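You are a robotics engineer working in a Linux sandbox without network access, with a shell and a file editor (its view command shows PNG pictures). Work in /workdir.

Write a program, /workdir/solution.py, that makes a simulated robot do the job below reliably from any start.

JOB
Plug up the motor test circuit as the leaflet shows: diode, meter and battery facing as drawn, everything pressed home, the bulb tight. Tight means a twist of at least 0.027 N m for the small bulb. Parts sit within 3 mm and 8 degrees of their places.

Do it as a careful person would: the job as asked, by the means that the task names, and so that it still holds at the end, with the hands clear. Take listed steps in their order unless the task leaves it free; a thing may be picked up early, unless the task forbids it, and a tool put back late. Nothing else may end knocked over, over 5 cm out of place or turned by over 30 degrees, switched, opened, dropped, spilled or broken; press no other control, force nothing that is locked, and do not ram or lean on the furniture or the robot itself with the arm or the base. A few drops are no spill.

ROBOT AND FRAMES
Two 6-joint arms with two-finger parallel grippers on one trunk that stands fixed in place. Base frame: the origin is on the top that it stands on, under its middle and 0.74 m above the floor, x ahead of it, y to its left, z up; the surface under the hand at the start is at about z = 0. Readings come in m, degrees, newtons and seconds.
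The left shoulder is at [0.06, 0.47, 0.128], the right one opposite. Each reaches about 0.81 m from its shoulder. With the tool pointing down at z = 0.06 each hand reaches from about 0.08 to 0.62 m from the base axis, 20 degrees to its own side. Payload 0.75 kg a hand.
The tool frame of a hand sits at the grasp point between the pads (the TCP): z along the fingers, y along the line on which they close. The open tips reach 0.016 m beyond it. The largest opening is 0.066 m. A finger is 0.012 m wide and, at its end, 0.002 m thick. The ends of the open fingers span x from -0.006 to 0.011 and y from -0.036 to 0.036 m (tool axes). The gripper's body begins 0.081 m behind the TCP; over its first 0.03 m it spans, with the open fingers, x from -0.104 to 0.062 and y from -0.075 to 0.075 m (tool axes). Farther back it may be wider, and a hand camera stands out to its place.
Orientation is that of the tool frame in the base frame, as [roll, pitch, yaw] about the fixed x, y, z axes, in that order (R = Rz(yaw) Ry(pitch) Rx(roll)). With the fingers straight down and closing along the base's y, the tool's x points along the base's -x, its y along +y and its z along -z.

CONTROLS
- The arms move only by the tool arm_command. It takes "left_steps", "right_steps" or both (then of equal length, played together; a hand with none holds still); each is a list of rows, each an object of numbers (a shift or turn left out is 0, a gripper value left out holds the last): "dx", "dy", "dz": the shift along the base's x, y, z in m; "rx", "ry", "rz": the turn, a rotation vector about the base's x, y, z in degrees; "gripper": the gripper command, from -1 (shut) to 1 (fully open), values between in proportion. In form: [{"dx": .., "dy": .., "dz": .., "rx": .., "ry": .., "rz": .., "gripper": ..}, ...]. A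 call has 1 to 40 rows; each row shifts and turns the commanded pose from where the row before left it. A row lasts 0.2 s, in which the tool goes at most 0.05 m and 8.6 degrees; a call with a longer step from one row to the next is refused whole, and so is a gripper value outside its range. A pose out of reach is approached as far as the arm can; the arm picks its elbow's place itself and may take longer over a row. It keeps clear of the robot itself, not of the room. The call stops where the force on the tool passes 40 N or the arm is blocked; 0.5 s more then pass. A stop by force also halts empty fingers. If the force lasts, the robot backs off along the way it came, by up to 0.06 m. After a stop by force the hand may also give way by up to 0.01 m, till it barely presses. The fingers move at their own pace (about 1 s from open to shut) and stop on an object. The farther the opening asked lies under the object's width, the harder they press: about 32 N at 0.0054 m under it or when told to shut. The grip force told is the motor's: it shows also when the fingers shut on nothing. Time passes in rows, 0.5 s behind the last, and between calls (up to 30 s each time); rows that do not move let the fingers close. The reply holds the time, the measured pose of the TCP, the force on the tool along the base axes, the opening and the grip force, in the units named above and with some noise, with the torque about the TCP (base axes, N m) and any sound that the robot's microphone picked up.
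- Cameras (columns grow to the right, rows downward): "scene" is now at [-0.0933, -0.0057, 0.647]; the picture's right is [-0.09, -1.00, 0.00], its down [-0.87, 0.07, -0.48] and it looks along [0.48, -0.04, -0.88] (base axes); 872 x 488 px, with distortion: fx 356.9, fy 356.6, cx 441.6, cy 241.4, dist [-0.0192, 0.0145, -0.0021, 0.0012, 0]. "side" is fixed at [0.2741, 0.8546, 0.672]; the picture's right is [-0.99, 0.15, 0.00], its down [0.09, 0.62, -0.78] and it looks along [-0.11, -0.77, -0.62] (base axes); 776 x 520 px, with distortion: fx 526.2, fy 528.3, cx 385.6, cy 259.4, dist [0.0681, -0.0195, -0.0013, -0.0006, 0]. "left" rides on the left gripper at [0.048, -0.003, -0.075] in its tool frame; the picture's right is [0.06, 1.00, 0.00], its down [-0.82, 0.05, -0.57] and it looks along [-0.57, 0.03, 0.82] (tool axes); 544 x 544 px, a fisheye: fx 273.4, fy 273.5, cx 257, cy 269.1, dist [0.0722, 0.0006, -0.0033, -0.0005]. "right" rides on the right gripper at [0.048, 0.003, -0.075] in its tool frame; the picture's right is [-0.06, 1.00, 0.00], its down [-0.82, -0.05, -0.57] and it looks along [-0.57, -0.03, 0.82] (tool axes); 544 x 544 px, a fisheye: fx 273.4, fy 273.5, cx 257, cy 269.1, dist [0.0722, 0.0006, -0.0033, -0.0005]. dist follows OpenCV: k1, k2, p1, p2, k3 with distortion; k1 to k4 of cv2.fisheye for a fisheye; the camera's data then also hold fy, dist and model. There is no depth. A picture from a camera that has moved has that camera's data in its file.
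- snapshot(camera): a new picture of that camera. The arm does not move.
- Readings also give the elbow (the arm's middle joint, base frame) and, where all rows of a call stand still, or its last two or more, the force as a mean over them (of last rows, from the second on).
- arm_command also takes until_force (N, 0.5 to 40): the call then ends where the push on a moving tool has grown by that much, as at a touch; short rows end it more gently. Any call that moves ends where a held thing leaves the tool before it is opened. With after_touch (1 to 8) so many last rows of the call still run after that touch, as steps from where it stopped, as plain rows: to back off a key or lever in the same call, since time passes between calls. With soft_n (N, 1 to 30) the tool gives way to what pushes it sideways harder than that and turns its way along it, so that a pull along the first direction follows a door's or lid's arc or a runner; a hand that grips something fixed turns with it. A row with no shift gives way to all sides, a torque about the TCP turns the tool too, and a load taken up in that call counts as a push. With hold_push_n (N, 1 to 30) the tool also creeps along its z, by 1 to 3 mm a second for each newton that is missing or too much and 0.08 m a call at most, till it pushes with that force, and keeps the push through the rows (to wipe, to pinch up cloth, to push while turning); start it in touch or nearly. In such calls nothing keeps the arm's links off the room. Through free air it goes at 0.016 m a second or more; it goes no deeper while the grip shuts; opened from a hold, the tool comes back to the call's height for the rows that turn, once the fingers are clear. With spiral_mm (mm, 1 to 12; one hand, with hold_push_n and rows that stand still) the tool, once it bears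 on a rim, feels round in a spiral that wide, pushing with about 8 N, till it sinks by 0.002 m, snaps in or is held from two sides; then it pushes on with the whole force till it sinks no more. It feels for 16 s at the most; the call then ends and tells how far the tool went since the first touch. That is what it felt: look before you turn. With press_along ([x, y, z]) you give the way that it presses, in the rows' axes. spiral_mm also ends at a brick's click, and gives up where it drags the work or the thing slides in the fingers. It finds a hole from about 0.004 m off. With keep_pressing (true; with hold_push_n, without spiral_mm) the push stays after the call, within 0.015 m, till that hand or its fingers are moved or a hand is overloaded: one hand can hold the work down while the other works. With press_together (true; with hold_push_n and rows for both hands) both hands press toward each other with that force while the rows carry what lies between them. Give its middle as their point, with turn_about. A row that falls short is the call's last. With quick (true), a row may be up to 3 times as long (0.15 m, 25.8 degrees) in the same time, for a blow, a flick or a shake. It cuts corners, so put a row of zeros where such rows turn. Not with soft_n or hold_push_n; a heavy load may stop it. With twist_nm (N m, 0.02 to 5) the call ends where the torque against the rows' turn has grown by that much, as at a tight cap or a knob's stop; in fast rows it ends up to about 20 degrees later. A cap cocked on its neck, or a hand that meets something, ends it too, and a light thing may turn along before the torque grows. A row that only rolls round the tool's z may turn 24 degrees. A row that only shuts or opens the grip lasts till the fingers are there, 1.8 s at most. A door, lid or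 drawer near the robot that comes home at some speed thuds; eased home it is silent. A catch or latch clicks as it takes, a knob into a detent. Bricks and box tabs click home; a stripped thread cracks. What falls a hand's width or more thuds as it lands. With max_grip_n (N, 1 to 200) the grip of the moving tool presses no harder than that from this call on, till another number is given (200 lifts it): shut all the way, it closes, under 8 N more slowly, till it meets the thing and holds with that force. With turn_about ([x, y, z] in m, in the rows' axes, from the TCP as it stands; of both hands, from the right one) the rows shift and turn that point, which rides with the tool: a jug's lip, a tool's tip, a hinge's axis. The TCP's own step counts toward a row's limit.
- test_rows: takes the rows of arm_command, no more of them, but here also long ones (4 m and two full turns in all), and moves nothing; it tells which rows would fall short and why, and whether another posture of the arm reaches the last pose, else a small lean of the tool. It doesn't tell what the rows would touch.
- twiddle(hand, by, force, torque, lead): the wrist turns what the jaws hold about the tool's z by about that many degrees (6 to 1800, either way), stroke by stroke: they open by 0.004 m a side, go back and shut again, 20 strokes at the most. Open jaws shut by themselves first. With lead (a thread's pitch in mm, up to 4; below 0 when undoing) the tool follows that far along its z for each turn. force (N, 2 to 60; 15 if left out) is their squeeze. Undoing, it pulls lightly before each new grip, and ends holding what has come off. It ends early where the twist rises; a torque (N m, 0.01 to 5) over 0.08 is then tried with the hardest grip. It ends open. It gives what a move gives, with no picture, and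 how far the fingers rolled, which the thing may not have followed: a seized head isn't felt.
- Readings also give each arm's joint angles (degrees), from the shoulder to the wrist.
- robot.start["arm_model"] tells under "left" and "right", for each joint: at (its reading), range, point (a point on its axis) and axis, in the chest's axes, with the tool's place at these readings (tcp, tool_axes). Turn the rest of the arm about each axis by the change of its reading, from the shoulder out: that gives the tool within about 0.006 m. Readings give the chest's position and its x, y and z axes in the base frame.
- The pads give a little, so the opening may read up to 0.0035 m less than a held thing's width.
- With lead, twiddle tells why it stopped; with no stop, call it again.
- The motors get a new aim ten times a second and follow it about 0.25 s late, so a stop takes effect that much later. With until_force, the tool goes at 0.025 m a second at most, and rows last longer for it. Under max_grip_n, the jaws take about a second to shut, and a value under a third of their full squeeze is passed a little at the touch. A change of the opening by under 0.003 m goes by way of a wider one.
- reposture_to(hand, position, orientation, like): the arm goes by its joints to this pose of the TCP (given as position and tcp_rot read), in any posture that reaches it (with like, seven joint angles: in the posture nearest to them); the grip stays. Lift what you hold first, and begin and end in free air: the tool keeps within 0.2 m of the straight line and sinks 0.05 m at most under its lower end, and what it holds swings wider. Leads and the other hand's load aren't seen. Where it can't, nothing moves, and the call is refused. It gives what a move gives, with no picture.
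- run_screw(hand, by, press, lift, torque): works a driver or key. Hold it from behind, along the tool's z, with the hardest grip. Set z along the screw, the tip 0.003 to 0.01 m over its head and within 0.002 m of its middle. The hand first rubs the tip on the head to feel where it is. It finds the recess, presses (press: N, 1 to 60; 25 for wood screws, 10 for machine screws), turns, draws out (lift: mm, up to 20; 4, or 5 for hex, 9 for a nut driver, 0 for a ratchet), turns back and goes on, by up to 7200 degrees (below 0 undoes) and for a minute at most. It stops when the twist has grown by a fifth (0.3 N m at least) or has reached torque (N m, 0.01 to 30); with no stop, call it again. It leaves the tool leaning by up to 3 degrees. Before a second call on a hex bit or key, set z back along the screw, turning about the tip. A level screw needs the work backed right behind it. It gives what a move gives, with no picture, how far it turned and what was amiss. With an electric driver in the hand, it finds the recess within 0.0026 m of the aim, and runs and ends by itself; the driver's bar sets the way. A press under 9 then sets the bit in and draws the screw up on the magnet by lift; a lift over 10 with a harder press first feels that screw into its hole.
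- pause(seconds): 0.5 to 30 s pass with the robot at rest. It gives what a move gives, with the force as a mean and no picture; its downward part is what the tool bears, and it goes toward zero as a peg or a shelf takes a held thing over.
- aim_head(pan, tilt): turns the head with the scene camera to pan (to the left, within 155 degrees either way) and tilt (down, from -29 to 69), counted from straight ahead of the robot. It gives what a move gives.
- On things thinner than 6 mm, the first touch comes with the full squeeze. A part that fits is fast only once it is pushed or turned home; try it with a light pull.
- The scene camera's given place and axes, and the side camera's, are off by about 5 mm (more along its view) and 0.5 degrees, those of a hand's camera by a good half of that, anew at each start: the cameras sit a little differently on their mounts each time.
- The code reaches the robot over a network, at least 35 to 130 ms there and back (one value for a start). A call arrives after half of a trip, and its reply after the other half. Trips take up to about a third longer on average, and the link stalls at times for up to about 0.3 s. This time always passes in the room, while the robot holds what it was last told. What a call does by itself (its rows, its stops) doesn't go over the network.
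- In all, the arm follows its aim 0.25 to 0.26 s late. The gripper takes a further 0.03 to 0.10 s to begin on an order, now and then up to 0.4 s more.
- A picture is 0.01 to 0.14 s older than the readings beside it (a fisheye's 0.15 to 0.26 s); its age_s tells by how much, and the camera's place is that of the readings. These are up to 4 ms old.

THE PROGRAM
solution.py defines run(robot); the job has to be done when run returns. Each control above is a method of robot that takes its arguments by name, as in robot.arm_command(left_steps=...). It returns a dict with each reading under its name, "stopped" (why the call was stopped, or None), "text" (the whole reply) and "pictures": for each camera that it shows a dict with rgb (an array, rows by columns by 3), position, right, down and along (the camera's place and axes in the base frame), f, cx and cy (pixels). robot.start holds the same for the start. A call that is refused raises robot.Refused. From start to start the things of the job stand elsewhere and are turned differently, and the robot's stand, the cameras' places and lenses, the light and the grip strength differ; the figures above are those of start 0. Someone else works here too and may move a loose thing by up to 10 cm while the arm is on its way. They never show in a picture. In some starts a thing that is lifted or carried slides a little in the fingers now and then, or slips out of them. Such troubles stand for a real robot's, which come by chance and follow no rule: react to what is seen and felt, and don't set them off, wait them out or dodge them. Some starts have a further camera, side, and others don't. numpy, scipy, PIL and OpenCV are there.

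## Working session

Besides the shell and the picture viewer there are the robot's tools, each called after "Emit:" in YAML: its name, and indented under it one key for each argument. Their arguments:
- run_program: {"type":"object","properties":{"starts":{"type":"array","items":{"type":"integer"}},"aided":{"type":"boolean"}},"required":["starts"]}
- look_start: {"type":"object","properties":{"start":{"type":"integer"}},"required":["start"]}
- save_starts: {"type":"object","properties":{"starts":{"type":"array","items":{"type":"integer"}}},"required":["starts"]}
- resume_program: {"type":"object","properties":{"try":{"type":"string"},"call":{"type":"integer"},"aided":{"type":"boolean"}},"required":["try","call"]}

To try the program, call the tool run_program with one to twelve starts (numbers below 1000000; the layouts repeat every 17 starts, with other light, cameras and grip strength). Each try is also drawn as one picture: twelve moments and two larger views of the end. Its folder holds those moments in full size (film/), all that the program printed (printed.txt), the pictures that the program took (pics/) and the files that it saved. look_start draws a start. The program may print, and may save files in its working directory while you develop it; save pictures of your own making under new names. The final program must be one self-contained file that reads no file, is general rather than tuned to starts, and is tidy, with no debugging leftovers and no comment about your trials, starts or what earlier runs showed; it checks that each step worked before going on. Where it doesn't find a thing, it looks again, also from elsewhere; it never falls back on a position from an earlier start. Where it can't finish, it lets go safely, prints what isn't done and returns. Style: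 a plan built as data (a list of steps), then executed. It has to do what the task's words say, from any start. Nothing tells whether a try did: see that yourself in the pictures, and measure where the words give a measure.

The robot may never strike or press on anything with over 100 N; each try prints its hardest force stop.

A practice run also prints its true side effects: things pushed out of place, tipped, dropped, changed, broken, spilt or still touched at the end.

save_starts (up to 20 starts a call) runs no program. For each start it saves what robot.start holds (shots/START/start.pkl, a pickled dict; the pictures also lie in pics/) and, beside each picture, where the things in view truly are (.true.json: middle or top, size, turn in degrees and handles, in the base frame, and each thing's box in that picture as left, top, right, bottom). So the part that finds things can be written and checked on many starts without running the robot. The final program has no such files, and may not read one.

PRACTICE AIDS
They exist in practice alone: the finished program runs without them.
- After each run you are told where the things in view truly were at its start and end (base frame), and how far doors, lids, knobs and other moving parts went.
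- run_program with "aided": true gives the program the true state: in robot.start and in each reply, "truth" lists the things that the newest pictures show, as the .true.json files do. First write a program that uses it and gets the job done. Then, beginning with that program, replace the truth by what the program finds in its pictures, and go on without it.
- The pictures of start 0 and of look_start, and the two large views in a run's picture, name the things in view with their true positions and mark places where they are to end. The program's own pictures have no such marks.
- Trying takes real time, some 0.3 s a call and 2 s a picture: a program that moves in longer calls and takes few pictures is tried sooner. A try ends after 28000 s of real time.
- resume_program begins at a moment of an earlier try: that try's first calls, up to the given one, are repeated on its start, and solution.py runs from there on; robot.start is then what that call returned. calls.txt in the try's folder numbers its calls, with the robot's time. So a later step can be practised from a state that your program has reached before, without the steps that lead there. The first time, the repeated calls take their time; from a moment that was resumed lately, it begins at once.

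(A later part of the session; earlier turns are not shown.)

```bash
cd /workdir; cat dev/src/50_arm* dev/src/55_calib* dev/src/58_survey*
```

```text
# ---------------------------------------------------------------- the arms

UPPER_ARM, FOREARM, WRIST, BEND = 0.30585, 0.3, 0.1999, 11.227 * DEG
LOWEST = np.array([-170, -95, 28, -168, 15, -168]) * DEG
HIGHEST = np.array([170, 67, 160, 168, 120, 168]) * DEG
# How far the command must lead each joint to overcome its friction; then, for each metre of
# lever that the arm's weight has on the joint, how much that lead grows and how far the joint sags.
PLAY = np.array([0.13, 0.55, 0.4, 0.12, 0.17, 0.18]) * DEG
BINDING = np.array([0, 0.9, 0, 0, 0, 0]) * DEG
SAG = np.array([0, 2.2, 1.4, 6.0, 1.15, 0]) * DEG


def given_camera(picture):
    return pose(axes_from(picture["along"], np.array(picture["down"])), picture["position"])


class Arm:
    """The geometry of an arm with its calibration, and its state as last read."""

    def __init__(self, hand, start):
        self.hand, self.side = hand, 1 if hand == "right" else -1
        self.shoulder = np.array([0.06, -0.47 * self.side, 0.128])
        self.base, self.offsets = np.eye(4), np.zeros(6)
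        self.mount = inverse(self.given_tool(start)) @ given_camera(start["pictures"][hand])
        self.eye, self.white = self.mount, np.full(3, 200.0)
        self.q = self.aim = self.solve(self.given_tool(start))
        self.load, self.grasp = None, None
        self.read(start)

    def given_tool(self, reply):
        rotation = Rotation.from_euler("xyz", reply[self.hand + "_tcp_rot"], degrees=True)
        return pose(rotation.as_matrix(), reply[self.hand + "_position"])

    def read(self, reply):
        self.note(self.given_tool(reply))
        self.opening, self.squeeze = reply[self.hand + "_opening"], reply[self.hand + "_grasp_force"]

    def note(self, given_tool):
        self.q = self.solve(given_tool)
        self.aim = self.q + np.clip(self.aim - self.q, -self.play(self.q), self.play(self.q))

    def links(self, q):
        """The poses of upper arm, forearm and tool in the robot's base frame."""
        q = np.moveaxis(q, -1, 0)
        upper = shift(self.shoulder) @ about(Z, self.side * q[0]) @ about(Y, q[1] + BEND)
        fore = upper @ shift(UPPER_ARM * Z) @ about(Y, q[2] - BEND)
        wrist = fore @ shift(FOREARM * Z) @ about(Z, self.side * q[3]) @ about(Y, q[4]) @ about(Z, self.side * q[5])
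        return upper, fore, wrist @ shift(WRIST * Z)

    def solve(self, tools):
        """The joint angles for these tool poses in the robot's base frame."""
        x, y, z = np.moveaxis(tools[..., :3, 3] - WRIST * tools[..., :3, 2] - self.shoulder, -1, 0)
        heading = np.arctan2(y, x)
        bend = np.arccos(np.clip((x * x + y * y + z * z - UPPER_ARM ** 2 - FOREARM ** 2) / (2 * UPPER_ARM * FOREARM), -1, 1))
        lean = np.arctan2(np.hypot(x, y), z) - np.arctan2(FOREARM * np.sin(bend), UPPER_ARM + FOREARM * np.cos(bend))
        w = about(Y, -lean - bend) @ about(Z, -heading) @ tools
        return np.stack([self.side * heading, lean - BEND, bend + BEND, self.side * np.arctan2(w[..., 1, 2], w[..., 0, 2]),
                         np.arccos(np.clip(w[..., 2, 2], -1, 1)), self.side * np.arctan2(w[..., 2, 1], -w[..., 2, 0])], -1)

    def tool_at(self, q):
        return self.base @ self.links(q + self.offsets)[2]

    def joints_for(self, tools):
        return self.solve(inverse(self.base) @ tools) - self.offsets

    @property
    def tool(self):
        return self.tool_at(self.q)

    def strain(self, tools):
        """A cost that grows as these poses near the joints' limits or the shoulder; infinite beyond."""
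        q = self.joints_for(tools)
        palm = apply(tools, PALM.corners[:24]) - apply(self.base, self.shoulder)
        spare = np.linalg.norm(np.maximum(palm, [-1, -1, 0.037]) - 0.037 * Z, axis=-1).min(-1, keepdims=True)
        room = np.minimum(q - LOWEST, HIGHEST - q) / (np.array([20, 10, 20, 20, 15, 15]) * DEG)
        room = np.concatenate([room, (spare - 0.1) / 0.04, (spare - 0.1) / 0.04], -1)
        return np.where(room.min(-1) > 0, np.sum(np.maximum(1 - room, 0) ** 2, -1), np.inf)

    def cloud(self, q):
        """Points on the forearm, the hand and its load at each of these joint angles."""
        _, fore, tool = (self.base @ link for link in self.links(q + self.offsets))
        points = [hand_cloud(self.opening)[::4]] + ([apply(self.load.place, self.load.kind.body.corners[::3])] if self.load else [])
        return np.concatenate([apply(fore, LIMB.cloud[::2]), apply(tool, np.vstack(points))], -2)

    def solid(self, q, loaded=True):
        upper, fore, tool = (self.base @ link for link in self.links(q + self.offsets))
        load = [self.load.kind.body.at(tool @ self.load.place)] if self.load and loaded else []
        return joined([LIMB.at(upper), LIMB.at(fore), hand_solid(self.opening).at(tool), *load])

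    def levers(self, q):
        _, fore, tool = self.links(q + 1e-5 * np.eye(7, 6))
        heights = tool[:, 2, 3] - 0.12 * tool[:, 2, 2] + 0.8 * fore[:, 2, 3]
        return (heights[6] - heights[:6]) / 1e-5

    def play(self, q):
        return PLAY + BINDING * np.abs(self.levers(q))

    def command(self, aim):
        """The commanded pose under which the joints sag to the aim."""
        return self.links(aim - SAG * self.levers(aim))[2]

    def slacken(self):
        """Notes that the robot has made the measured pose the commanded one."""
        self.aim = self.q + SAG * self.levers(self.q)

    def rows_to(self, aim):
        a, b = self.command(self.aim), self.command(aim)
        count = int(max(distance(a, b) / 0.049, angle(a, b) / (8.5 * DEG))) + 1
        step = np.r_[b[:3, 3] - a[:3, 3], turn_vector(b @ inverse(a)) / DEG] / count
        self.aim = aim
        return [dict(zip(("dx", "dy", "dz", "rx", "ry", "rz"), step.tolist())) for _ in range(count)]

    def rows_along(self, path):
        """Rows that take the joints along a path; each joint is led by its play."""
        rows = []
        for last, q in zip([self.q, *path], path):
            rows += self.rows_to(q + np.where(np.abs(q - last) > 0.02 * DEG, np.sign(q - last) * self.play(q), self.aim - last))
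        return rows


def eased(count):
    """Shares of a way for so many rows, with a gentle start and end."""
    steps = np.r_[0.5, np.ones(count), 0.5, 0.2]
    return np.cumsum(steps) / steps.sum()


class Rig:
    """The robot's controls, in terms of the bench frame."""

    def __init__(self, robot):
        self.robot = robot
        self.arms = [Arm(hand, robot.start) for hand in HANDS]

    def other(self, arm):
        return self.arms[arm is self.arms[0]]

    def call(self, control, **arguments):
        try:
            reply = getattr(self.robot, control)(**arguments)
        except self.robot.Refused as refusal:
            raise Setback(f"{control} was refused: {refusal}") from refusal
        for arm in self.arms:
            arm.read(reply)
        return reply

    def play(self, arm, rows, **options):
        for first in range(0, len(rows), 40):
            reply = self.call("arm_command", **{arm.hand + "_steps": rows[first:first + 40]}, **options)
            if reply["stopped"] or "out of reach" in reply["text"]:
                arm.slacken()
                raise Setback(f"the {arm.hand} arm was stopped: {reply['stopped'] or 'out of reach'}")
        return reply

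    def run_along(self, arm, path):
        rows = arm.rows_along(path)
        lead = arm.aim - path[-1]
        self.play(arm, rows)
        arm.aim = arm.q + lead

    def follow(self, arm, corners):
        """Moves the joints in straight lines through these joint angles, slowing down at each."""
        shares = np.linspace(0, 1, 9)[1:]
        fine = np.vstack([arm.q] + [a + shares[:, None] * (b - a) for a, b in zip([arm.q, *corners], corners)])
        tools = arm.tool_at(fine)
        rows = np.array([max(distance(a, b) / 0.045, angle(a, b) / (8 * DEG)) for a, b in zip(tools, tools[1:])])
        rows = np.r_[0, np.cumsum(rows + 0.3 * np.isin(np.arange(len(rows)) % 8, (0, 7)))]
        self.run_along(arm, np.array([np.interp(eased(int(rows[-1])) * rows[-1], rows, joint) for joint in fine.T]).T)

    def glide(self, arm, goal, pace=15 * MM):
        """Moves the tool in a straight line, by about the pace in each row."""
        start = arm.tool
        rows = max(distance(start, goal) / pace, angle(start, goal) / (6 * DEG))
        tools = np.array([between(start, goal, share) for share in (eased(int(rows)) if rows > 0.7 else [1])])
        path = arm.joints_for(tools)
        if np.abs(np.diff([arm.q, *path], axis=0)).max() > 40 * DEG or path[:, 2].min() < BEND + DEG:
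            raise Setback(f"the {arm.hand} arm cannot go there in a straight line")
        self.run_along(arm, path)

    def approach(self, arm, goal, way, distances=(12 * MM, 4 * MM, 0)):
        """Comes up to a pose along a direction, in stages of which each mends the error of the last."""
        for short in distances:
            self.glide(arm, shift(-short * way) @ goal, 10 * MM)
        for _ in range(3):
            if distance(arm.tool, shift(-distances[-1] * way) @ goal) > 1.1 * MM:
                self.glide(arm, shift(-distances[-1] * way) @ goal)

    def bear_down(self, arm, push, **options):
        """Lowers the tool until it pushes with this force; tells whether something snapped in."""
        rows = {arm.hand + "_steps": [{"dx": 0}]}
        reply = self.call("arm_command", **rows, hold_push_n=push, press_along=[0, 0, -1], **options)
        arm.slacken()
        return "snap" in reply.get("heard", "")

    def grip(self, arm, opening, force=200):
        self.play(arm, [{"gripper": float(np.clip(2 * opening / WIDEST - 1, -1, 1))}], max_grip_n=force)

    def look(self, arm, slack=0.7 * MM):
        """A view from the camera of this hand."""
        picture = self.robot.snapshot(camera=arm.hand)["pictures"][arm.hand]
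        arm.note(given_camera(picture) @ inverse(arm.mount))
        other = self.other(arm)
        blockers = [finger_solid(arm.opening).at(arm.tool), other.solid(other.q, loaded=False)]
        return View(picture, arm.tool @ arm.eye, arm.white, blockers, slack)


# ---------------------------------------------------------------- calibration

RINGS = (SOCKETS.reshape(-1, 1, 3) + [9.5 * MM * Y, -9.5 * MM * Y]).reshape(-1, 3)
LANDMARKS = np.vstack([RINGS, (BLOCKS[:, None] + [9.5 * MM * Y, -9.5 * MM * Y]).reshape(-1, 3)])
# How far a camera may truly be from where the calibrated arm puts it.
WOBBLE = np.r_[[0.5 * MM] * 3, [0.12 * DEG] * 3]


def level_grid(centre, half_length, half_width, pitch):
    """Points on a level rectangle: x along the rows and y along the columns."""
    xs, ys = (np.arange(-round(half / pitch), round(half / pitch) + 1) * pitch for half in (half_length, half_width))
    return lattice(xs, ys, [0]).reshape(len(xs), len(ys), 3) + centre


def drawing(points):
    """The print of the board and the holes of the blocks at these points, black being 1."""
    x, y = np.abs(points[..., 0]) / MM, np.abs(points[..., 1]) / MM
    row, socket = np.minimum(x, np.abs(x - 56)), np.abs(np.abs(y - 72) - 36)
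    gaps = [np.hypot(row, socket - 9.5) - 4.1, np.maximum.reduce([row - 0.7, 9.5 - socket, y - 142]),
            np.maximum(np.abs(y - 142) - 0.7, x - 56),
            np.hypot(np.abs(np.abs(points[..., 0] / MM - 20) - 35) - 35, np.abs(np.abs(y - 275) - 45) - 9.5) - 2.2]
    return np.float32(np.clip(0.5 - np.min(gaps, 0), 0, 1))


def ink(view, points):
    """How much darker than its surroundings the picture is at each point of a level grid."""
    grey = np.float32(view.colours(points)[..., :2].mean(-1))
    size = 2 * round(6 * MM / np.linalg.norm(points[1, 0] - points[0, 0])) + 1
    paper = cv2.morphologyEx(cv2.GaussianBlur(grey, (0, 0), 1), cv2.MORPH_CLOSE,
                             cv2.getStructuringElement(cv2.MORPH_ELLIPSE, (size, size)))
    return np.float32(np.clip((1 - grey / np.maximum(paper, 0.01)) / 0.3, 0, 1) * (paper > 0.45 * np.percentile(paper, 90)))


def best_match(image, pattern, method):
    """The shift of the pattern from the image's middle in rows and columns, and how well it matches there."""
    scores = cv2.matchTemplate(image, pattern, method)
    i, j = np.unravel_index(scores.argmax(), scores.shape)
    if not (0 < i < scores.shape[0] - 1 and 0 < j < scores.shape[1] - 1):
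        return np.zeros(2), 0.0
    fine = [(a - c) / min(2 * (a - 2 * b + c), -1e-9) for a, b, c in (scores[i - 1:i + 2, j], scores[i, j - 1:j + 2])]
    return np.add([i, j], fine) - np.array(scores.shape) // 2, scores[i, j]


def find_board(view):
    """The bench frame, from a view with its camera in the robot's frame: a white oblong on a dark mat."""
    inside = np.abs(level_grid(0 * Z, 0.106, 0.166, 2 * MM)[..., :2]) < [0.09, 0.15]
    found = []
    for yaw in np.arange(-24, 25, 2) * DEG:
        frame = shift([0.33, 0, 0]) @ about(Z, yaw)
        points = apply(frame, level_grid(BOARD_TOP * Z, 0.34, 0.46, 2 * MM).reshape(-1, 3)).reshape(341, -1, 3)
        move, score = best_match(np.float32(view.colours(points).min(-1)), np.float32(inside.all(-1)), cv2.TM_CCOEFF_NORMED)
        found.append((score, frame @ shift([*move * 2 * MM, 0])))
    score, frame = max(found, key=lambda item: item[0])
    return frame if score > 0.55 else None


def board_white(view):
    points = level_grid(BOARD_TOP * Z, 0.08, 0.14, 0.01).reshape(-1, 3)
    return sample(view.rgb, view.pixels(points[view.shows(points)]))


def spot_landmarks(view, reach):
    """The landmarks that the view shows within the reach of where they should be, and their pixels."""
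    pitch, found = 0.5 * MM, []
    for point in LANDMARKS[np.linalg.norm(LANDMARKS - view.eye, axis=1) < 0.3]:
        half = 7 * MM if point[2] == RINGS[0, 2] else 5 * MM
        if view.shows(level_grid(point, half, half, half).reshape(-1, 3)).all():
            move, score = best_match(ink(view, level_grid(point, half + reach, half + reach, pitch)),
                                     drawing(level_grid(point, half, half, pitch)), cv2.TM_CCOEFF_NORMED)
            if score > 0.8:
                found.append(np.r_[point, view.pixels(point + [*move * pitch, 0])])
    found = np.reshape(found, (-1, 5))
    return found[:, :3], found[:, 3:]


def placed(view, camera):
    other = copy.copy(view)
    other.camera = camera
    other.blockers = [solid.at(camera @ inverse(view.camera)) for solid in view.blockers]
    return other


def registered(view, reaches, doubt):
    """The view with its camera put where the landmarks show it to be, and those landmarks."""
    better = view
    for reach in reaches:
        points, pixels = spot_landmarks(better, reach)

        def misses(vector):
            return np.r_[(view.pixels(points, view.camera @ nudge(vector)) - pixels).ravel() / 0.3, vector / doubt]
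        better = placed(view, view.camera @ nudge(least_squares(misses, np.zeros(6), loss="soft_l1", x_scale=doubt).x))
    good = np.linalg.norm(better.pixels(points) - pixels, axis=1) < 1.0
    return better, points[good], pixels[good]


def roughly_registered(view):
    """The view with its camera shifted so that the print of the whole board falls into place."""
    seen, meant = ink(view, level_grid(BOARD_TOP * Z, 0.14, 0.2, MM)), drawing(level_grid(BOARD_TOP * Z, 0.09, 0.15, MM))
    move, _ = best_match(cv2.GaussianBlur(seen, (0, 0), 2.5), cv2.GaussianBlur(meant, (0, 0), 2.5), cv2.TM_CCORR)
    return placed(view, shift([*-move * MM, 0]) @ view.camera)


def spot_fingertips(arm, views):
    """The outer corners of the open fingertips in the tool's frame, and their pixels."""
    view = placed(views[0], arm.eye)
    view.rgb = np.max([v.rgb for v in views], 0)
    points, pixels = [], []
    for side in (-1, 1):
        corner = TIP + TIP_WIDTH / 2 * X + side * arm.opening / 2 * Y
        grid = level_grid(corner, 9 * MM, 9 * MM, 0.2 * MM)[:, ::side]
        light = view.colours(grid).mean(-1) ** 2.2
        i, j = np.indices((41, 41)) - 20
        wedge = np.float32(np.clip(np.maximum(-j, i + 0.2 * j) / 2 + 0.5, 0, 1))
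        move, score = best_match(np.float32(np.minimum(light, 0.5)), wedge, cv2.TM_CCOEFF_NORMED)
        if score > 0.8:
            points.append(corner)
            pixels.append(view.pixels(corner + 0.2 * MM * np.array([move[0], side * move[1], 0])))
    return np.reshape(points, (-1, 3)), np.reshape(pixels, (-1, 2))


class Calibration:
    """Fits an arm's stand, the offsets of its joints and the mount of its camera to what that sees."""
    DOUBT = np.r_[0.012, 0.012, 0.0015, [0.005] * 3, 0.04, 0.015, 0.015, [0.04] * 3, [3 * MM] * 3, [0.005] * 3]

    def __init__(self, arm, stand):
        self.arm, self.stand = arm, stand
        self.values, self.sightings = np.zeros(len(self.DOUBT)), []
        self.adopt(self.values)

    def adopt(self, values):
        arm = self.arm
        arm.base = self.stand @ shift(arm.shoulder) @ nudge(values[:6]) @ shift(-arm.shoulder)
        arm.offsets, arm.eye = values[6:12], arm.mount @ nudge(values[12:])

    def add(self, q, view, points, pixels):
        """Takes in landmarks seen at these joint angles, or, with none, points of the hand itself."""
        if len(points):
            slopes = np.array([(view.pixels(points, view.camera @ nudge(step)) - view.pixels(points)).ravel()
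                               for step in np.diag(WOBBLE * (q is not None))])
            weights = inverse(np.linalg.cholesky(slopes.T @ slopes + 0.4 ** 2 * np.eye(pixels.size)))
            self.sightings.append((q, view, points, pixels, weights))
            self.values = least_squares(self.misses, self.values, x_scale=self.DOUBT, method="lm", ftol=1e-3).x
            self.adopt(self.values)

    def misses(self, values):
        self.adopt(values)
        misses = [values / self.DOUBT]
        for q, view, points, pixels, weights in self.sightings:
            camera = self.arm.eye if q is None else self.arm.tool_at(q) @ self.arm.eye
            misses.append(weights @ (view.pixels(points, camera) - pixels).ravel())
        return np.concatenate(misses)


# ---------------------------------------------------------------- finding parts

class Survey:
    """Pictures of the table laid flat on it and blended, to pick out the spots that have a part's colour."""
    PITCH = 2 * MM

    def __init__(self, views):
        self.views = views
        self.points = level_grid(-0.02 * X, 0.3, 0.58, self.PITCH)
        shape = self.points.shape[:2]
        floors = np.max([top * (FIXTURE.gaps(self.points[::2, ::2] + (top - MM) * Z) < 0) for top in (12 * MM, BOARD_TOP)], 0)
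        self.points[..., 2] = cv2.blur(cv2.resize(floors, shape[::-1]), (5, 5)) + 14 * MM
        total, weights = np.zeros(self.points.shape), np.zeros(shape)
        for view in views:
            sight = view.eye - self.points
            sharpness = view.focus[0] * sight[..., 2] ** 2 / np.linalg.norm(sight, axis=-1) ** 3
            weight = view.grid_shows(self.points, 4) * sharpness ** 3
            total += weight[..., None] * view.colours(self.points)
            weights += weight
        self.seen = weights > 0
        self.tone = tones(total / (weights[..., None] + 1))
        self.usual = commonness(self.tone, self.seen)

    def spots(self, kind):
        """Points that look like the part from afar, each with a score, the likeliest first."""
        odds = colour_odds(self.tone, self.usual, kind.colour)
        odds = cv2.GaussianBlur(np.float32(np.maximum(odds + 1, 0) * self.seen), (0, 0), 1)
        filled = cv2.morphologyEx(odds, cv2.MORPH_CLOSE, np.ones((5, 5)))
        span = round((2 * kind.body.radius + 25 * MM) / self.PITCH)
        large = np.maximum(*[cv2.morphologyEx(filled, cv2.MORPH_OPEN, np.ones(bar)) for bar in ((1, span), (span, 1))])
        scores = cv2.GaussianBlur(np.maximum(odds - large, 0), (0, 0), 0.3 * kind.girth / self.PITCH)
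        peaks = (scores >= cv2.dilate(scores, np.ones((11, 11)))) & (scores > 0.05)
        order = np.argsort(-scores[peaks])
        return self.points[peaks][order], scores[peaks][order]

    def likeness(self, kind, point):
        """How well the two best views of a point agree with the part lying there."""
        views = [view for view in self.views if view.shows(level_grid(point, 0.015, 0.015, 0.015)[::2, ::2].reshape(-1, 3)).all()]
        views.sort(key=lambda view: np.linalg.norm(view.eye - point) / view.focus[0] / unit(view.eye - point)[2] ** 0.5)
        patches = [Patch(view, point, kind.reach) for view in views[:2]]
        return resting_poses(kind, patches, point, np.arange(-12, 13, 3) * MM)[2].max() if patches else 0.0

    def leads(self, kind, taken):
        """The points outside the taken solid at which the part may lie, and a score for each."""
        points, scores = self.spots(kind)
        free = np.minimum(taken.gaps(points), taken.gaps(points * [1, 1, 0] + 4 * MM * Z)) > 4 * MM
        free &= scores > 0.15 * scores[free].max(initial=0)
        return [(point, self.likeness(kind, point) + 25 * score) for point, score in zip(points[free][:20], scores[free])]
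```

```bash
cd /workdir; cat dev/src/60_space* dev/src/70_grasp*
```

```text
# ---------------------------------------------------------------- getting about

# No loose part reaches above this level; the hands travel over it.
CLUTTER = Body(box(3000, 3000, -100, 66))
DOWN = about(Y, np.pi)


@dataclass(eq=False)
class Part:
    """A part and its pose: on the bench or, while it is held, in the tool's frame.

    With it go the views that it was measured in and the log odds that it does not face the other way.
    """
    kind: Kind
    place: np.ndarray
    views: list = field(default_factory=list)
    sureness: float = 0.0

    @property
    def core(self):
        return apply(self.place, self.kind.core)

    @property
    def solid(self):
        return self.kind.body.at(self.place)


def parking(arm):
    return arm.base @ shift([0.27, -0.5 * arm.side, 0.28]) @ DOWN


class Space:
    """What stands on the bench, and ways for the arms that keep clear of it."""

    def __init__(self, rig, stand):
        self.rig = rig
        self.furniture = joined([BACKDROP, STANDS.at(stand)])
        self.loose, self.seated = [], []

    def obstacles(self, without=()):
        return joined([FIXTURE, self.furniture, *[p.solid for p in self.loose + self.seated if p not in without]])

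    def taken(self):
        """The room that is known to be taken up by something other than the bench."""
        return joined([self.furniture, *[part.solid for part in self.loose + self.seated]])

    def lying(self, kind):
        return [part for part in self.loose if part.kind is kind]

    def skyline(self):
        return joined([CLUTTER, self.furniture, *[part.solid for part in self.seated]])

    def raised(self, arm, q):
        """These joint angles, or those that lift the hand straight up out of the clutter."""
        lift = CLUTTER.corners[:, 2].max() + 22 * MM - arm.cloud(q)[:, 2].min()
        return arm.joints_for(shift(lift * Z) @ arm.tool_at(q)) if lift > 5 * MM else q

    def way(self, arm, goal):
        """Joint angles through which the arm gets to the goal, or None."""
        other = self.rig.other(arm)
        obstacles = joined([self.skyline(), other.solid(other.q)])
        last = arm.joints_for(goal)
        start, end = self.raised(arm, arm.q), self.raised(arm, last)

        def clear(a, b, shares=np.linspace(0, 1, 16)):
            cloud = arm.cloud(a + shares[:, None] * (b - a))
            gaps = obstacles.near(cloud.mean((0, 1)), np.ptp(cloud, axis=(0, 1)).max()).gaps(cloud).min(1)
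            ends = np.minimum(gaps[0] + 30 * MM * shares, gaps[-1] + 30 * MM * (1 - shares))
            return np.all(gaps > np.minimum(15 * MM, 0.8 * ends - MM)) and gaps[1:-1].min() > 0

        detours = np.random.default_rng(0).normal(size=(80, 6)) * np.linspace(0.05, 0.6, 80)[:, None] * [1, 0.6, 0.6, 1, 0.6, 1]
        middles = np.clip((start + end) / 2 + detours, LOWEST, HIGHEST)
        ways = [[]] + [[arm.joints_for(shift(lift * Z) @ arm.tool_at(q)) for q in (start, end)] for lift in (0.04, 0.09)]
        for middle in ways + [[q] for q in middles]:
            corners = [start, *middle, end]
            if all(np.all((q >= LOWEST) & (q <= HIGHEST)) for q in middle) and all(map(clear, corners, corners[1:])):
                corners = [arm.q, *corners, last]
                return [b for a, b in zip(corners, corners[1:]) if b is not a]
        return None

    def travel(self, arm, goal):
        corners = self.way(arm, goal)
        if corners is None:
            self.park(self.rig.other(arm))
            corners = self.way(arm, goal)
        if corners is None:
            raise Setback(f"no free way for the {arm.hand} arm")
        self.rig.follow(arm, corners)

    def park(self, arm):
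        corners = self.way(arm, parking(arm)) if distance(arm.tool, parking(arm)) > 0.05 else None
        if corners:
            self.rig.follow(arm, corners)

    def viewpoints(self, arm, point):
        """Two tool poses, soon reached, from which the hand's camera sees the point from different sides."""
        leans = [np.eye(4), *about(X, [-0.3, 0.3]), *about(Y, [-0.5, -0.3, 0.25, 0.45])]
        tools = shift(point) @ products(about(Z, np.arange(12) * 30 * DEG), DOWN, leans, shift([-0.005, 0, -0.075]))
        lowest = apply(tools, finger_cloud(WIDEST)[::8])[..., 2].min(1)
        tools = shift(np.maximum(0.086 - lowest, 0)[:, None] * Z) @ tools
        obstacles = joined([self.furniture, *[part.solid for part in self.seated]])
        q = arm.joints_for(tools)
        eyes = (tools @ arm.eye)[:, :3, 3]
        hidden = [joined([FIXTURE, obstacles]).hits(eye, point[None], 4 * MM).min() < 0.85 for eye in eyes]
        costs = arm.strain(tools) + 2.0 * np.array(hidden) + 1.5 * (1 - unit(eyes - point)[:, 2])
        costs[obstacles.gaps(apply(tools, hand_cloud(WIDEST)[::4])).min(1) < 18 * MM] = np.inf
        apart = np.arccos(np.clip(unit(eyes - point) @ unit(eyes - point).T, -1, 1))
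        total = (costs + 0.15 * np.abs(q - arm.q).max(1))[:, None] + costs + 0.3 * np.abs(q[:, None] - q).max(2) \
            + 6 * np.maximum(36 * DEG - apart, 0)
        i, j = np.unravel_index(total.argmin(), total.shape)
        return total[i, j], [tools[i], tools[j]]

    def free_spot(self, arm):
        """A tool pose over a piece of the table on which nothing lies."""
        spots = lattice(np.arange(-0.24, 0.13, 0.02), np.arange(-0.46, 0.47, 0.02), [4 * MM])
        around = lattice(*[np.arange(-45, 46, 9) * MM] * 2, [0])
        obstacles = self.obstacles()
        spots = np.array([spot for spot in spots if obstacles.gaps(spot + around).min() > MM])
        tools = products(shift(spots + 0.085 * Z), about(Z, np.arange(4) * np.pi / 2), DOWN)
        costs = arm.strain(tools) + arm.strain(shift(-0.06 * Z) @ tools) + 0.2 * np.abs(arm.joints_for(tools) - arm.q).max(1)
        return tools[costs.argmin()]


# ---------------------------------------------------------------- grasps and routes

PAD = lattice(np.arange(-8, 18.1, 1.0), [0], np.arange(-10, 15.6, 1.5)) * MM
PAD_DEPTH = -np.max((PAD + 0.2 * MM * Y) @ FINGERS[1].normals[:6].T - FINGERS[1].levels[:6], 1, initial=-1,
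                    where=np.abs(FINGERS[1].normals[:6, 1]) < 0.5)
PAD, PAD_DEPTH = PAD[PAD_DEPTH > 0], PAD_DEPTH[PAD_DEPTH > 0]
PASS_COST = 2.0
PASS_GAPE = 5 * MM
LEAST_SPLAY = 55 * DEG


@dataclass(eq=False)
class Grasp:
    """The tool's pose in the part's frame, the width held, the middle of the contact and a cost."""
    tool: np.ndarray
    width: float
    contact: np.ndarray
    cost: float = 0.0


@dataclass(eq=False)
class Hold:
    """An arm's grasp on a part in a given pose, and how far each finger opens from the part there."""
    arm: Arm
    grasp: Grasp
    place: np.ndarray
    gape: float = PASS_GAPE
    cost: float = 0.0

    @property
    def tool(self):
        return self.place @ self.grasp.tool

    @property
    def worth(self):
        return self.cost + self.grasp.cost

    @property
    def opening(self):
        return min(self.grasp.width + 2 * self.gape, WIDEST)


def piece_grasps(kind, piece, closing):
    """The grasps that close on one piece of a part along one direction."""
    solid = Body(piece)
    width = np.ptp(solid.corners @ closing)
    sideways = np.sum(np.abs(solid.normals @ closing) > 0.99) and np.ptp(solid.corners[:, 0]) > 20 * MM
    offsets = lattice([-5, 0, 5] if sideways else [0], [0], [-7.5, -5, -2.5, 0, 3]) * MM - (TIP - 6 * MM * Z)
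    offsets[:, 0] *= kind.symmetry > 0
    facing = pose(axes_from(-Z if abs(closing[2]) < 0.5 else Y, closing), solid.middle)
    tools = products(facing, about(Y, np.arange(24) * 15 * DEG), about(Z, [0, np.pi]), shift(offsets))
    touching = np.maximum(*[solid.gaps(apply(tools, PAD + side * (width / 2 - 0.4 * MM) * Y)) for side in (-1, 1)]) < 0
    others = [Body(other).cloud[::3] for other in kind.body.pieces if other is not piece and np.ptp(other.rings[..., 2]) > MM]
    gaps = np.ones(len(tools))
    for opening in (width, width + 2 * PASS_GAPE) if others else ():
        gaps = np.minimum(gaps, finger_solid(opening).gaps(apply(inverse(tools), np.vstack(others))).min(1))
    grasps = []
    for tool, touches, gap in zip(tools, touching, gaps):
        if touches.any() and PAD_DEPTH[touches].max() > 3 * MM and gap > 1.4 * MM:
            middle = PAD[touches].mean(0)
            spread = np.linalg.norm(PAD[touches] - middle, axis=1).mean()
            cost = 2 * max(1 - PAD_DEPTH[touches].max() / (7 * MM), 0) + max(1 - spread / (5.5 * MM), 0) \
                + np.linalg.norm(apply(tool, middle) - kind.core) / (30 * MM) + 0.5 * max(1 - gap / (4 * MM), 0)
            grasps.append(Grasp(tool, width, apply(tool, middle), cost + 0.5 * abs(closing[2])))
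    return grasps


def hub_grasps():
    """The grasps of the propeller: from above, on what its hub stands out over the blades."""
    tools = products(shift(6.5 * MM * Z), about(Z, np.arange(30, 360, 60) * DEG), DOWN, shift(-TIP * [0.5, 0, 1]))
    return [Grasp(tool, 10 * MM, 7.5 * MM * Z) for tool in tools]


@cache
def grasps_of(kind):
    if kind is PROPELLER:
        return hub_grasps()
    closings = [X, Y, Z] if kind.symmetry else list(about(Z, np.arange(6) * 30 * DEG)[:, :3, 0])
    stout = [piece for piece in kind.body.pieces if np.ptp(piece.rings, axis=(0, 1)).min() > 8 * MM]
    return [grasp for piece in stout for closing in closings for grasp in piece_grasps(kind, piece, closing)]


def tightness(gaps, least, ample):
    """A cost that is nil for ample gaps, grows as they narrow and is infinite under the least."""
    return np.where(gaps < least, np.inf, 2.5 * np.clip((ample - gaps) / (ample - least), 0, 1) ** 2)


def bench_holds(arms, grasps, places, obstacles, most_lean=50 * DEG):
    """The holds, cheapest first, with which a part can be taken from or left at one of the places."""
    obstacles = obstacles.near(places[0][:3, 3], 0.25)
    close = obstacles.near(places[0][:3, 3], 0.1)
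    gapes = np.array([0, 2.5, 4, 6.5]) * MM
    holds, known = [], {}

    def room(tool, width):
        """How tight it is for the hand in this pose, and how far its fingers can gape."""
        cost = tightness(obstacles.gaps(apply(tool, PALM.cloud[::3])).min(), 5 * MM, 20 * MM)
        if np.isinf(cost) or close.gaps(apply(tool, FINGERS[1].corners + width / 2 * Y)).min() < 0:
            return np.inf, 0
        gaps = np.minimum.accumulate([close.gaps(apply(tool, finger_cloud(width + 2 * gape))).min() for gape in gapes])
        costs = tightness(gaps[1:], 1.2 * MM, 5 * MM) + [1.0, 0.3, 0]
        return cost + costs.min(), gapes[1 + costs.argmin()]

    for place in places:
        tools = place @ np.array([grasp.tool for grasp in grasps])
        upright = np.flatnonzero(-tools[:, 2, 2] > np.cos(most_lean))
        tools = tools[upright]
        strains = [np.max([arm.strain(t) for t in (tools, shift(0.04 * Z) @ tools, tools @ shift(-0.045 * Z))], 0) for arm in arms]
        for i in np.flatnonzero(np.isfinite(strains).any(0)):
            grasp, tool = grasps[upright[i]], tools[i]
            key = tuple(np.round(np.r_[tool[:3].ravel(), grasp.width], 4))
            cost, gape = known[key] = known.get(key) or room(tool, grasp.width)
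            cost += 1.2 * (np.arccos(min(-tool[2, 2], 1)) / (45 * DEG)) ** 2
            holds += [Hold(arm, grasp, place, gape, cost + strain[i]) for arm, strain in zip(arms, strains)]
    return sorted((hold for hold in holds if np.isfinite(hold.cost)), key=lambda hold: hold.worth)


def passing_costs(grasp, others):
    """How tight it is for a hand with this grasp and a hand with each of the others on the same part."""
    relative = inverse(grasp.tool) @ np.array([other.tool for other in others])
    widths = np.array([other.width for other in others])
    gaps = np.where(relative[:, 2, 2] < np.cos(LEAST_SPLAY), 1.0, -1.0)
    for width in set(widths):
        for extra, points in ((0, 9), (2 * PASS_GAPE, 2), (0, 2)):
            these = (widths == width) & (gaps > 2 * MM)
            for own, other, matrices in ((grasp.width, width, relative[these]), (width, grasp.width, inverse(relative[these]))):
                cloud = np.vstack([finger_cloud(other + extra)[::points], PALM.cloud[::3 * points]])
                found = hand_solid(own + extra).gaps(apply(matrices, cloud))
                found[:, -len(PALM.cloud[::3 * points]):] -= 4 * MM
                gaps[these] = np.minimum(gaps[these], found.min(1, initial=1))
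    return tightness(gaps, 2 * MM, 7 * MM)


MEETINGS = products(shift(lattice([-0.06, -0.01], [0], [0.19, 0.25])), about(Z, np.arange(-2, 3) * 18 * DEG),
                    about(X, np.arange(-2, 3) * 18 * DEG), about(Y, np.arange(24) * 15 * DEG))


def meeting(giver, held, taker, taken, skyline):
    """The cost and the part's pose of the best place for passing it from one grasp to the other."""
    left, right = (held, taken) if giver.hand == "left" else (taken, held)
    across = right.tool[:3, 2] - left.tool[:3, 2]
    frame = pose(axes_from(across, left.tool[:3, 2] + 0.01 * left.tool[:3, 0]), held.contact) @ about(X, np.pi / 2)
    places = MEETINGS @ inverse(frame)
    costs = np.zeros(len(places))
    for arm, grasp in ((giver, held), (taker, taken)):
        tools = places @ grasp.tool
        costs += np.maximum(arm.strain(tools), arm.strain(tools @ shift(-0.07 * Z)))
        costs += 0.25 * (1 + tools[:, 2, 2]) + 0.04 * np.abs(arm.joints_for(tools)[:, 3:]).sum(1)
    for i in np.argsort(costs)[:40]:
        tools = [places[i] @ grasp.tool @ shift(-back * Z) for grasp in (held, taken) for back in (0, 0.07)]
        if np.isfinite(costs[i]) and skyline.gaps(apply(np.array(tools), hand_cloud(WIDEST)[::4])).min() > 15 * MM:
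            return costs[i], places[i]
    return np.inf, None


def varied(holds, count):
    """The cheapest of the holds, with those that are much like a cheaper one set back."""
    ups = np.array([hold.grasp.tool[2, :3] for hold in holds[:1500]])
    widths = np.array([hold.grasp.width for hold in holds[:1500]])
    alike_ones = np.tril((ups @ ups.T > np.cos(10 * DEG)) & (np.abs(widths[:, None] - widths) < MM), -1).sum(1)
    return [holds[i] for i in np.argsort([hold.worth for hold in holds[:1500]] + 0.5 * np.sqrt(alike_ones))[:count]]


def single_passes(firsts, lasts):
    """Chains with one pass, each given as its cost, its start, the grasps taken over and its end."""
    lasts = list({hold.grasp: hold for hold in lasts[::-1]}.values())[::-1]
    for a in varied(firsts, 24):
        facing = [b for b in lasts if a.grasp.tool[:3, 2] @ b.grasp.tool[:3, 2] < np.cos(LEAST_SPLAY)][:150]
        if facing:
            costs = passing_costs(a.grasp, [b.grasp for b in facing]) + [b.worth for b in facing]
            yield from ((a.worth + PASS_COST + costs[i], a, [facing[i].grasp], facing[i]) for i in np.argsort(costs)[:2])


def double_passes(kind, firsts, lasts):
    """Chains in which the other hand holds the part while the first takes a new grasp."""
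    middles = sorted(grasps_of(kind), key=lambda grasp: grasp.cost)[:700]
    firsts, lasts = varied(firsts, 6), varied(lasts, 6)
    tight = {hold: passing_costs(hold.grasp, middles) for hold in firsts + lasts}
    for a, b in itertools.product(firsts, lasts):
        costs = tight[a] + tight[b] + [grasp.cost for grasp in middles]
        yield a.worth + b.worth + 2 * PASS_COST + costs.min(), a, [middles[costs.argmin()], b.grasp], b


def cheapest_route(kind, arms, starts, ends, skyline):
    """Holds that take a part from one of the starts to one of the ends, passing it twice at the most.

    The first is the start and the last the end; those between are where the other hand takes over.
    """
    finishes = {(hold.arm, hold.grasp): hold for hold in ends[::-1]}
    routes = [(a.worth + finishes[a.arm, a.grasp].cost, [a, finishes[a.arm, a.grasp]])
              for a in starts if (a.arm, a.grasp) in finishes] + [(np.inf, None)]
    for passes in (1, 2):
        chains, best = [], min(cost for cost, _ in routes)
        for arm in arms:
            firsts = [a for a in starts if a.arm is arm]
            lasts = [b for b in ends if (b.arm is arm) == (passes == 2)]
            if firsts and lasts and firsts[0].worth + lasts[0].worth + passes * (PASS_COST + 0.5) < best:
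                chains += single_passes(firsts, lasts) if passes == 1 else double_passes(kind, firsts, lasts)
        for cost, start, grasps, end in sorted((c for c in chains if c[0] < best), key=lambda chain: chain[0])[:14]:
            route = [start]
            for grasp in grasps:
                giver = route[-1].arm
                taker = arms[giver is arms[0]]
                more, place = meeting(giver, route[-1].grasp, taker, grasp, skyline)
                route.append(Hold(taker, grasp, place))
                cost += more
            if np.isfinite(cost):
                routes.append((cost, route + [end]))
    return min(routes, key=lambda route: route[0])
```

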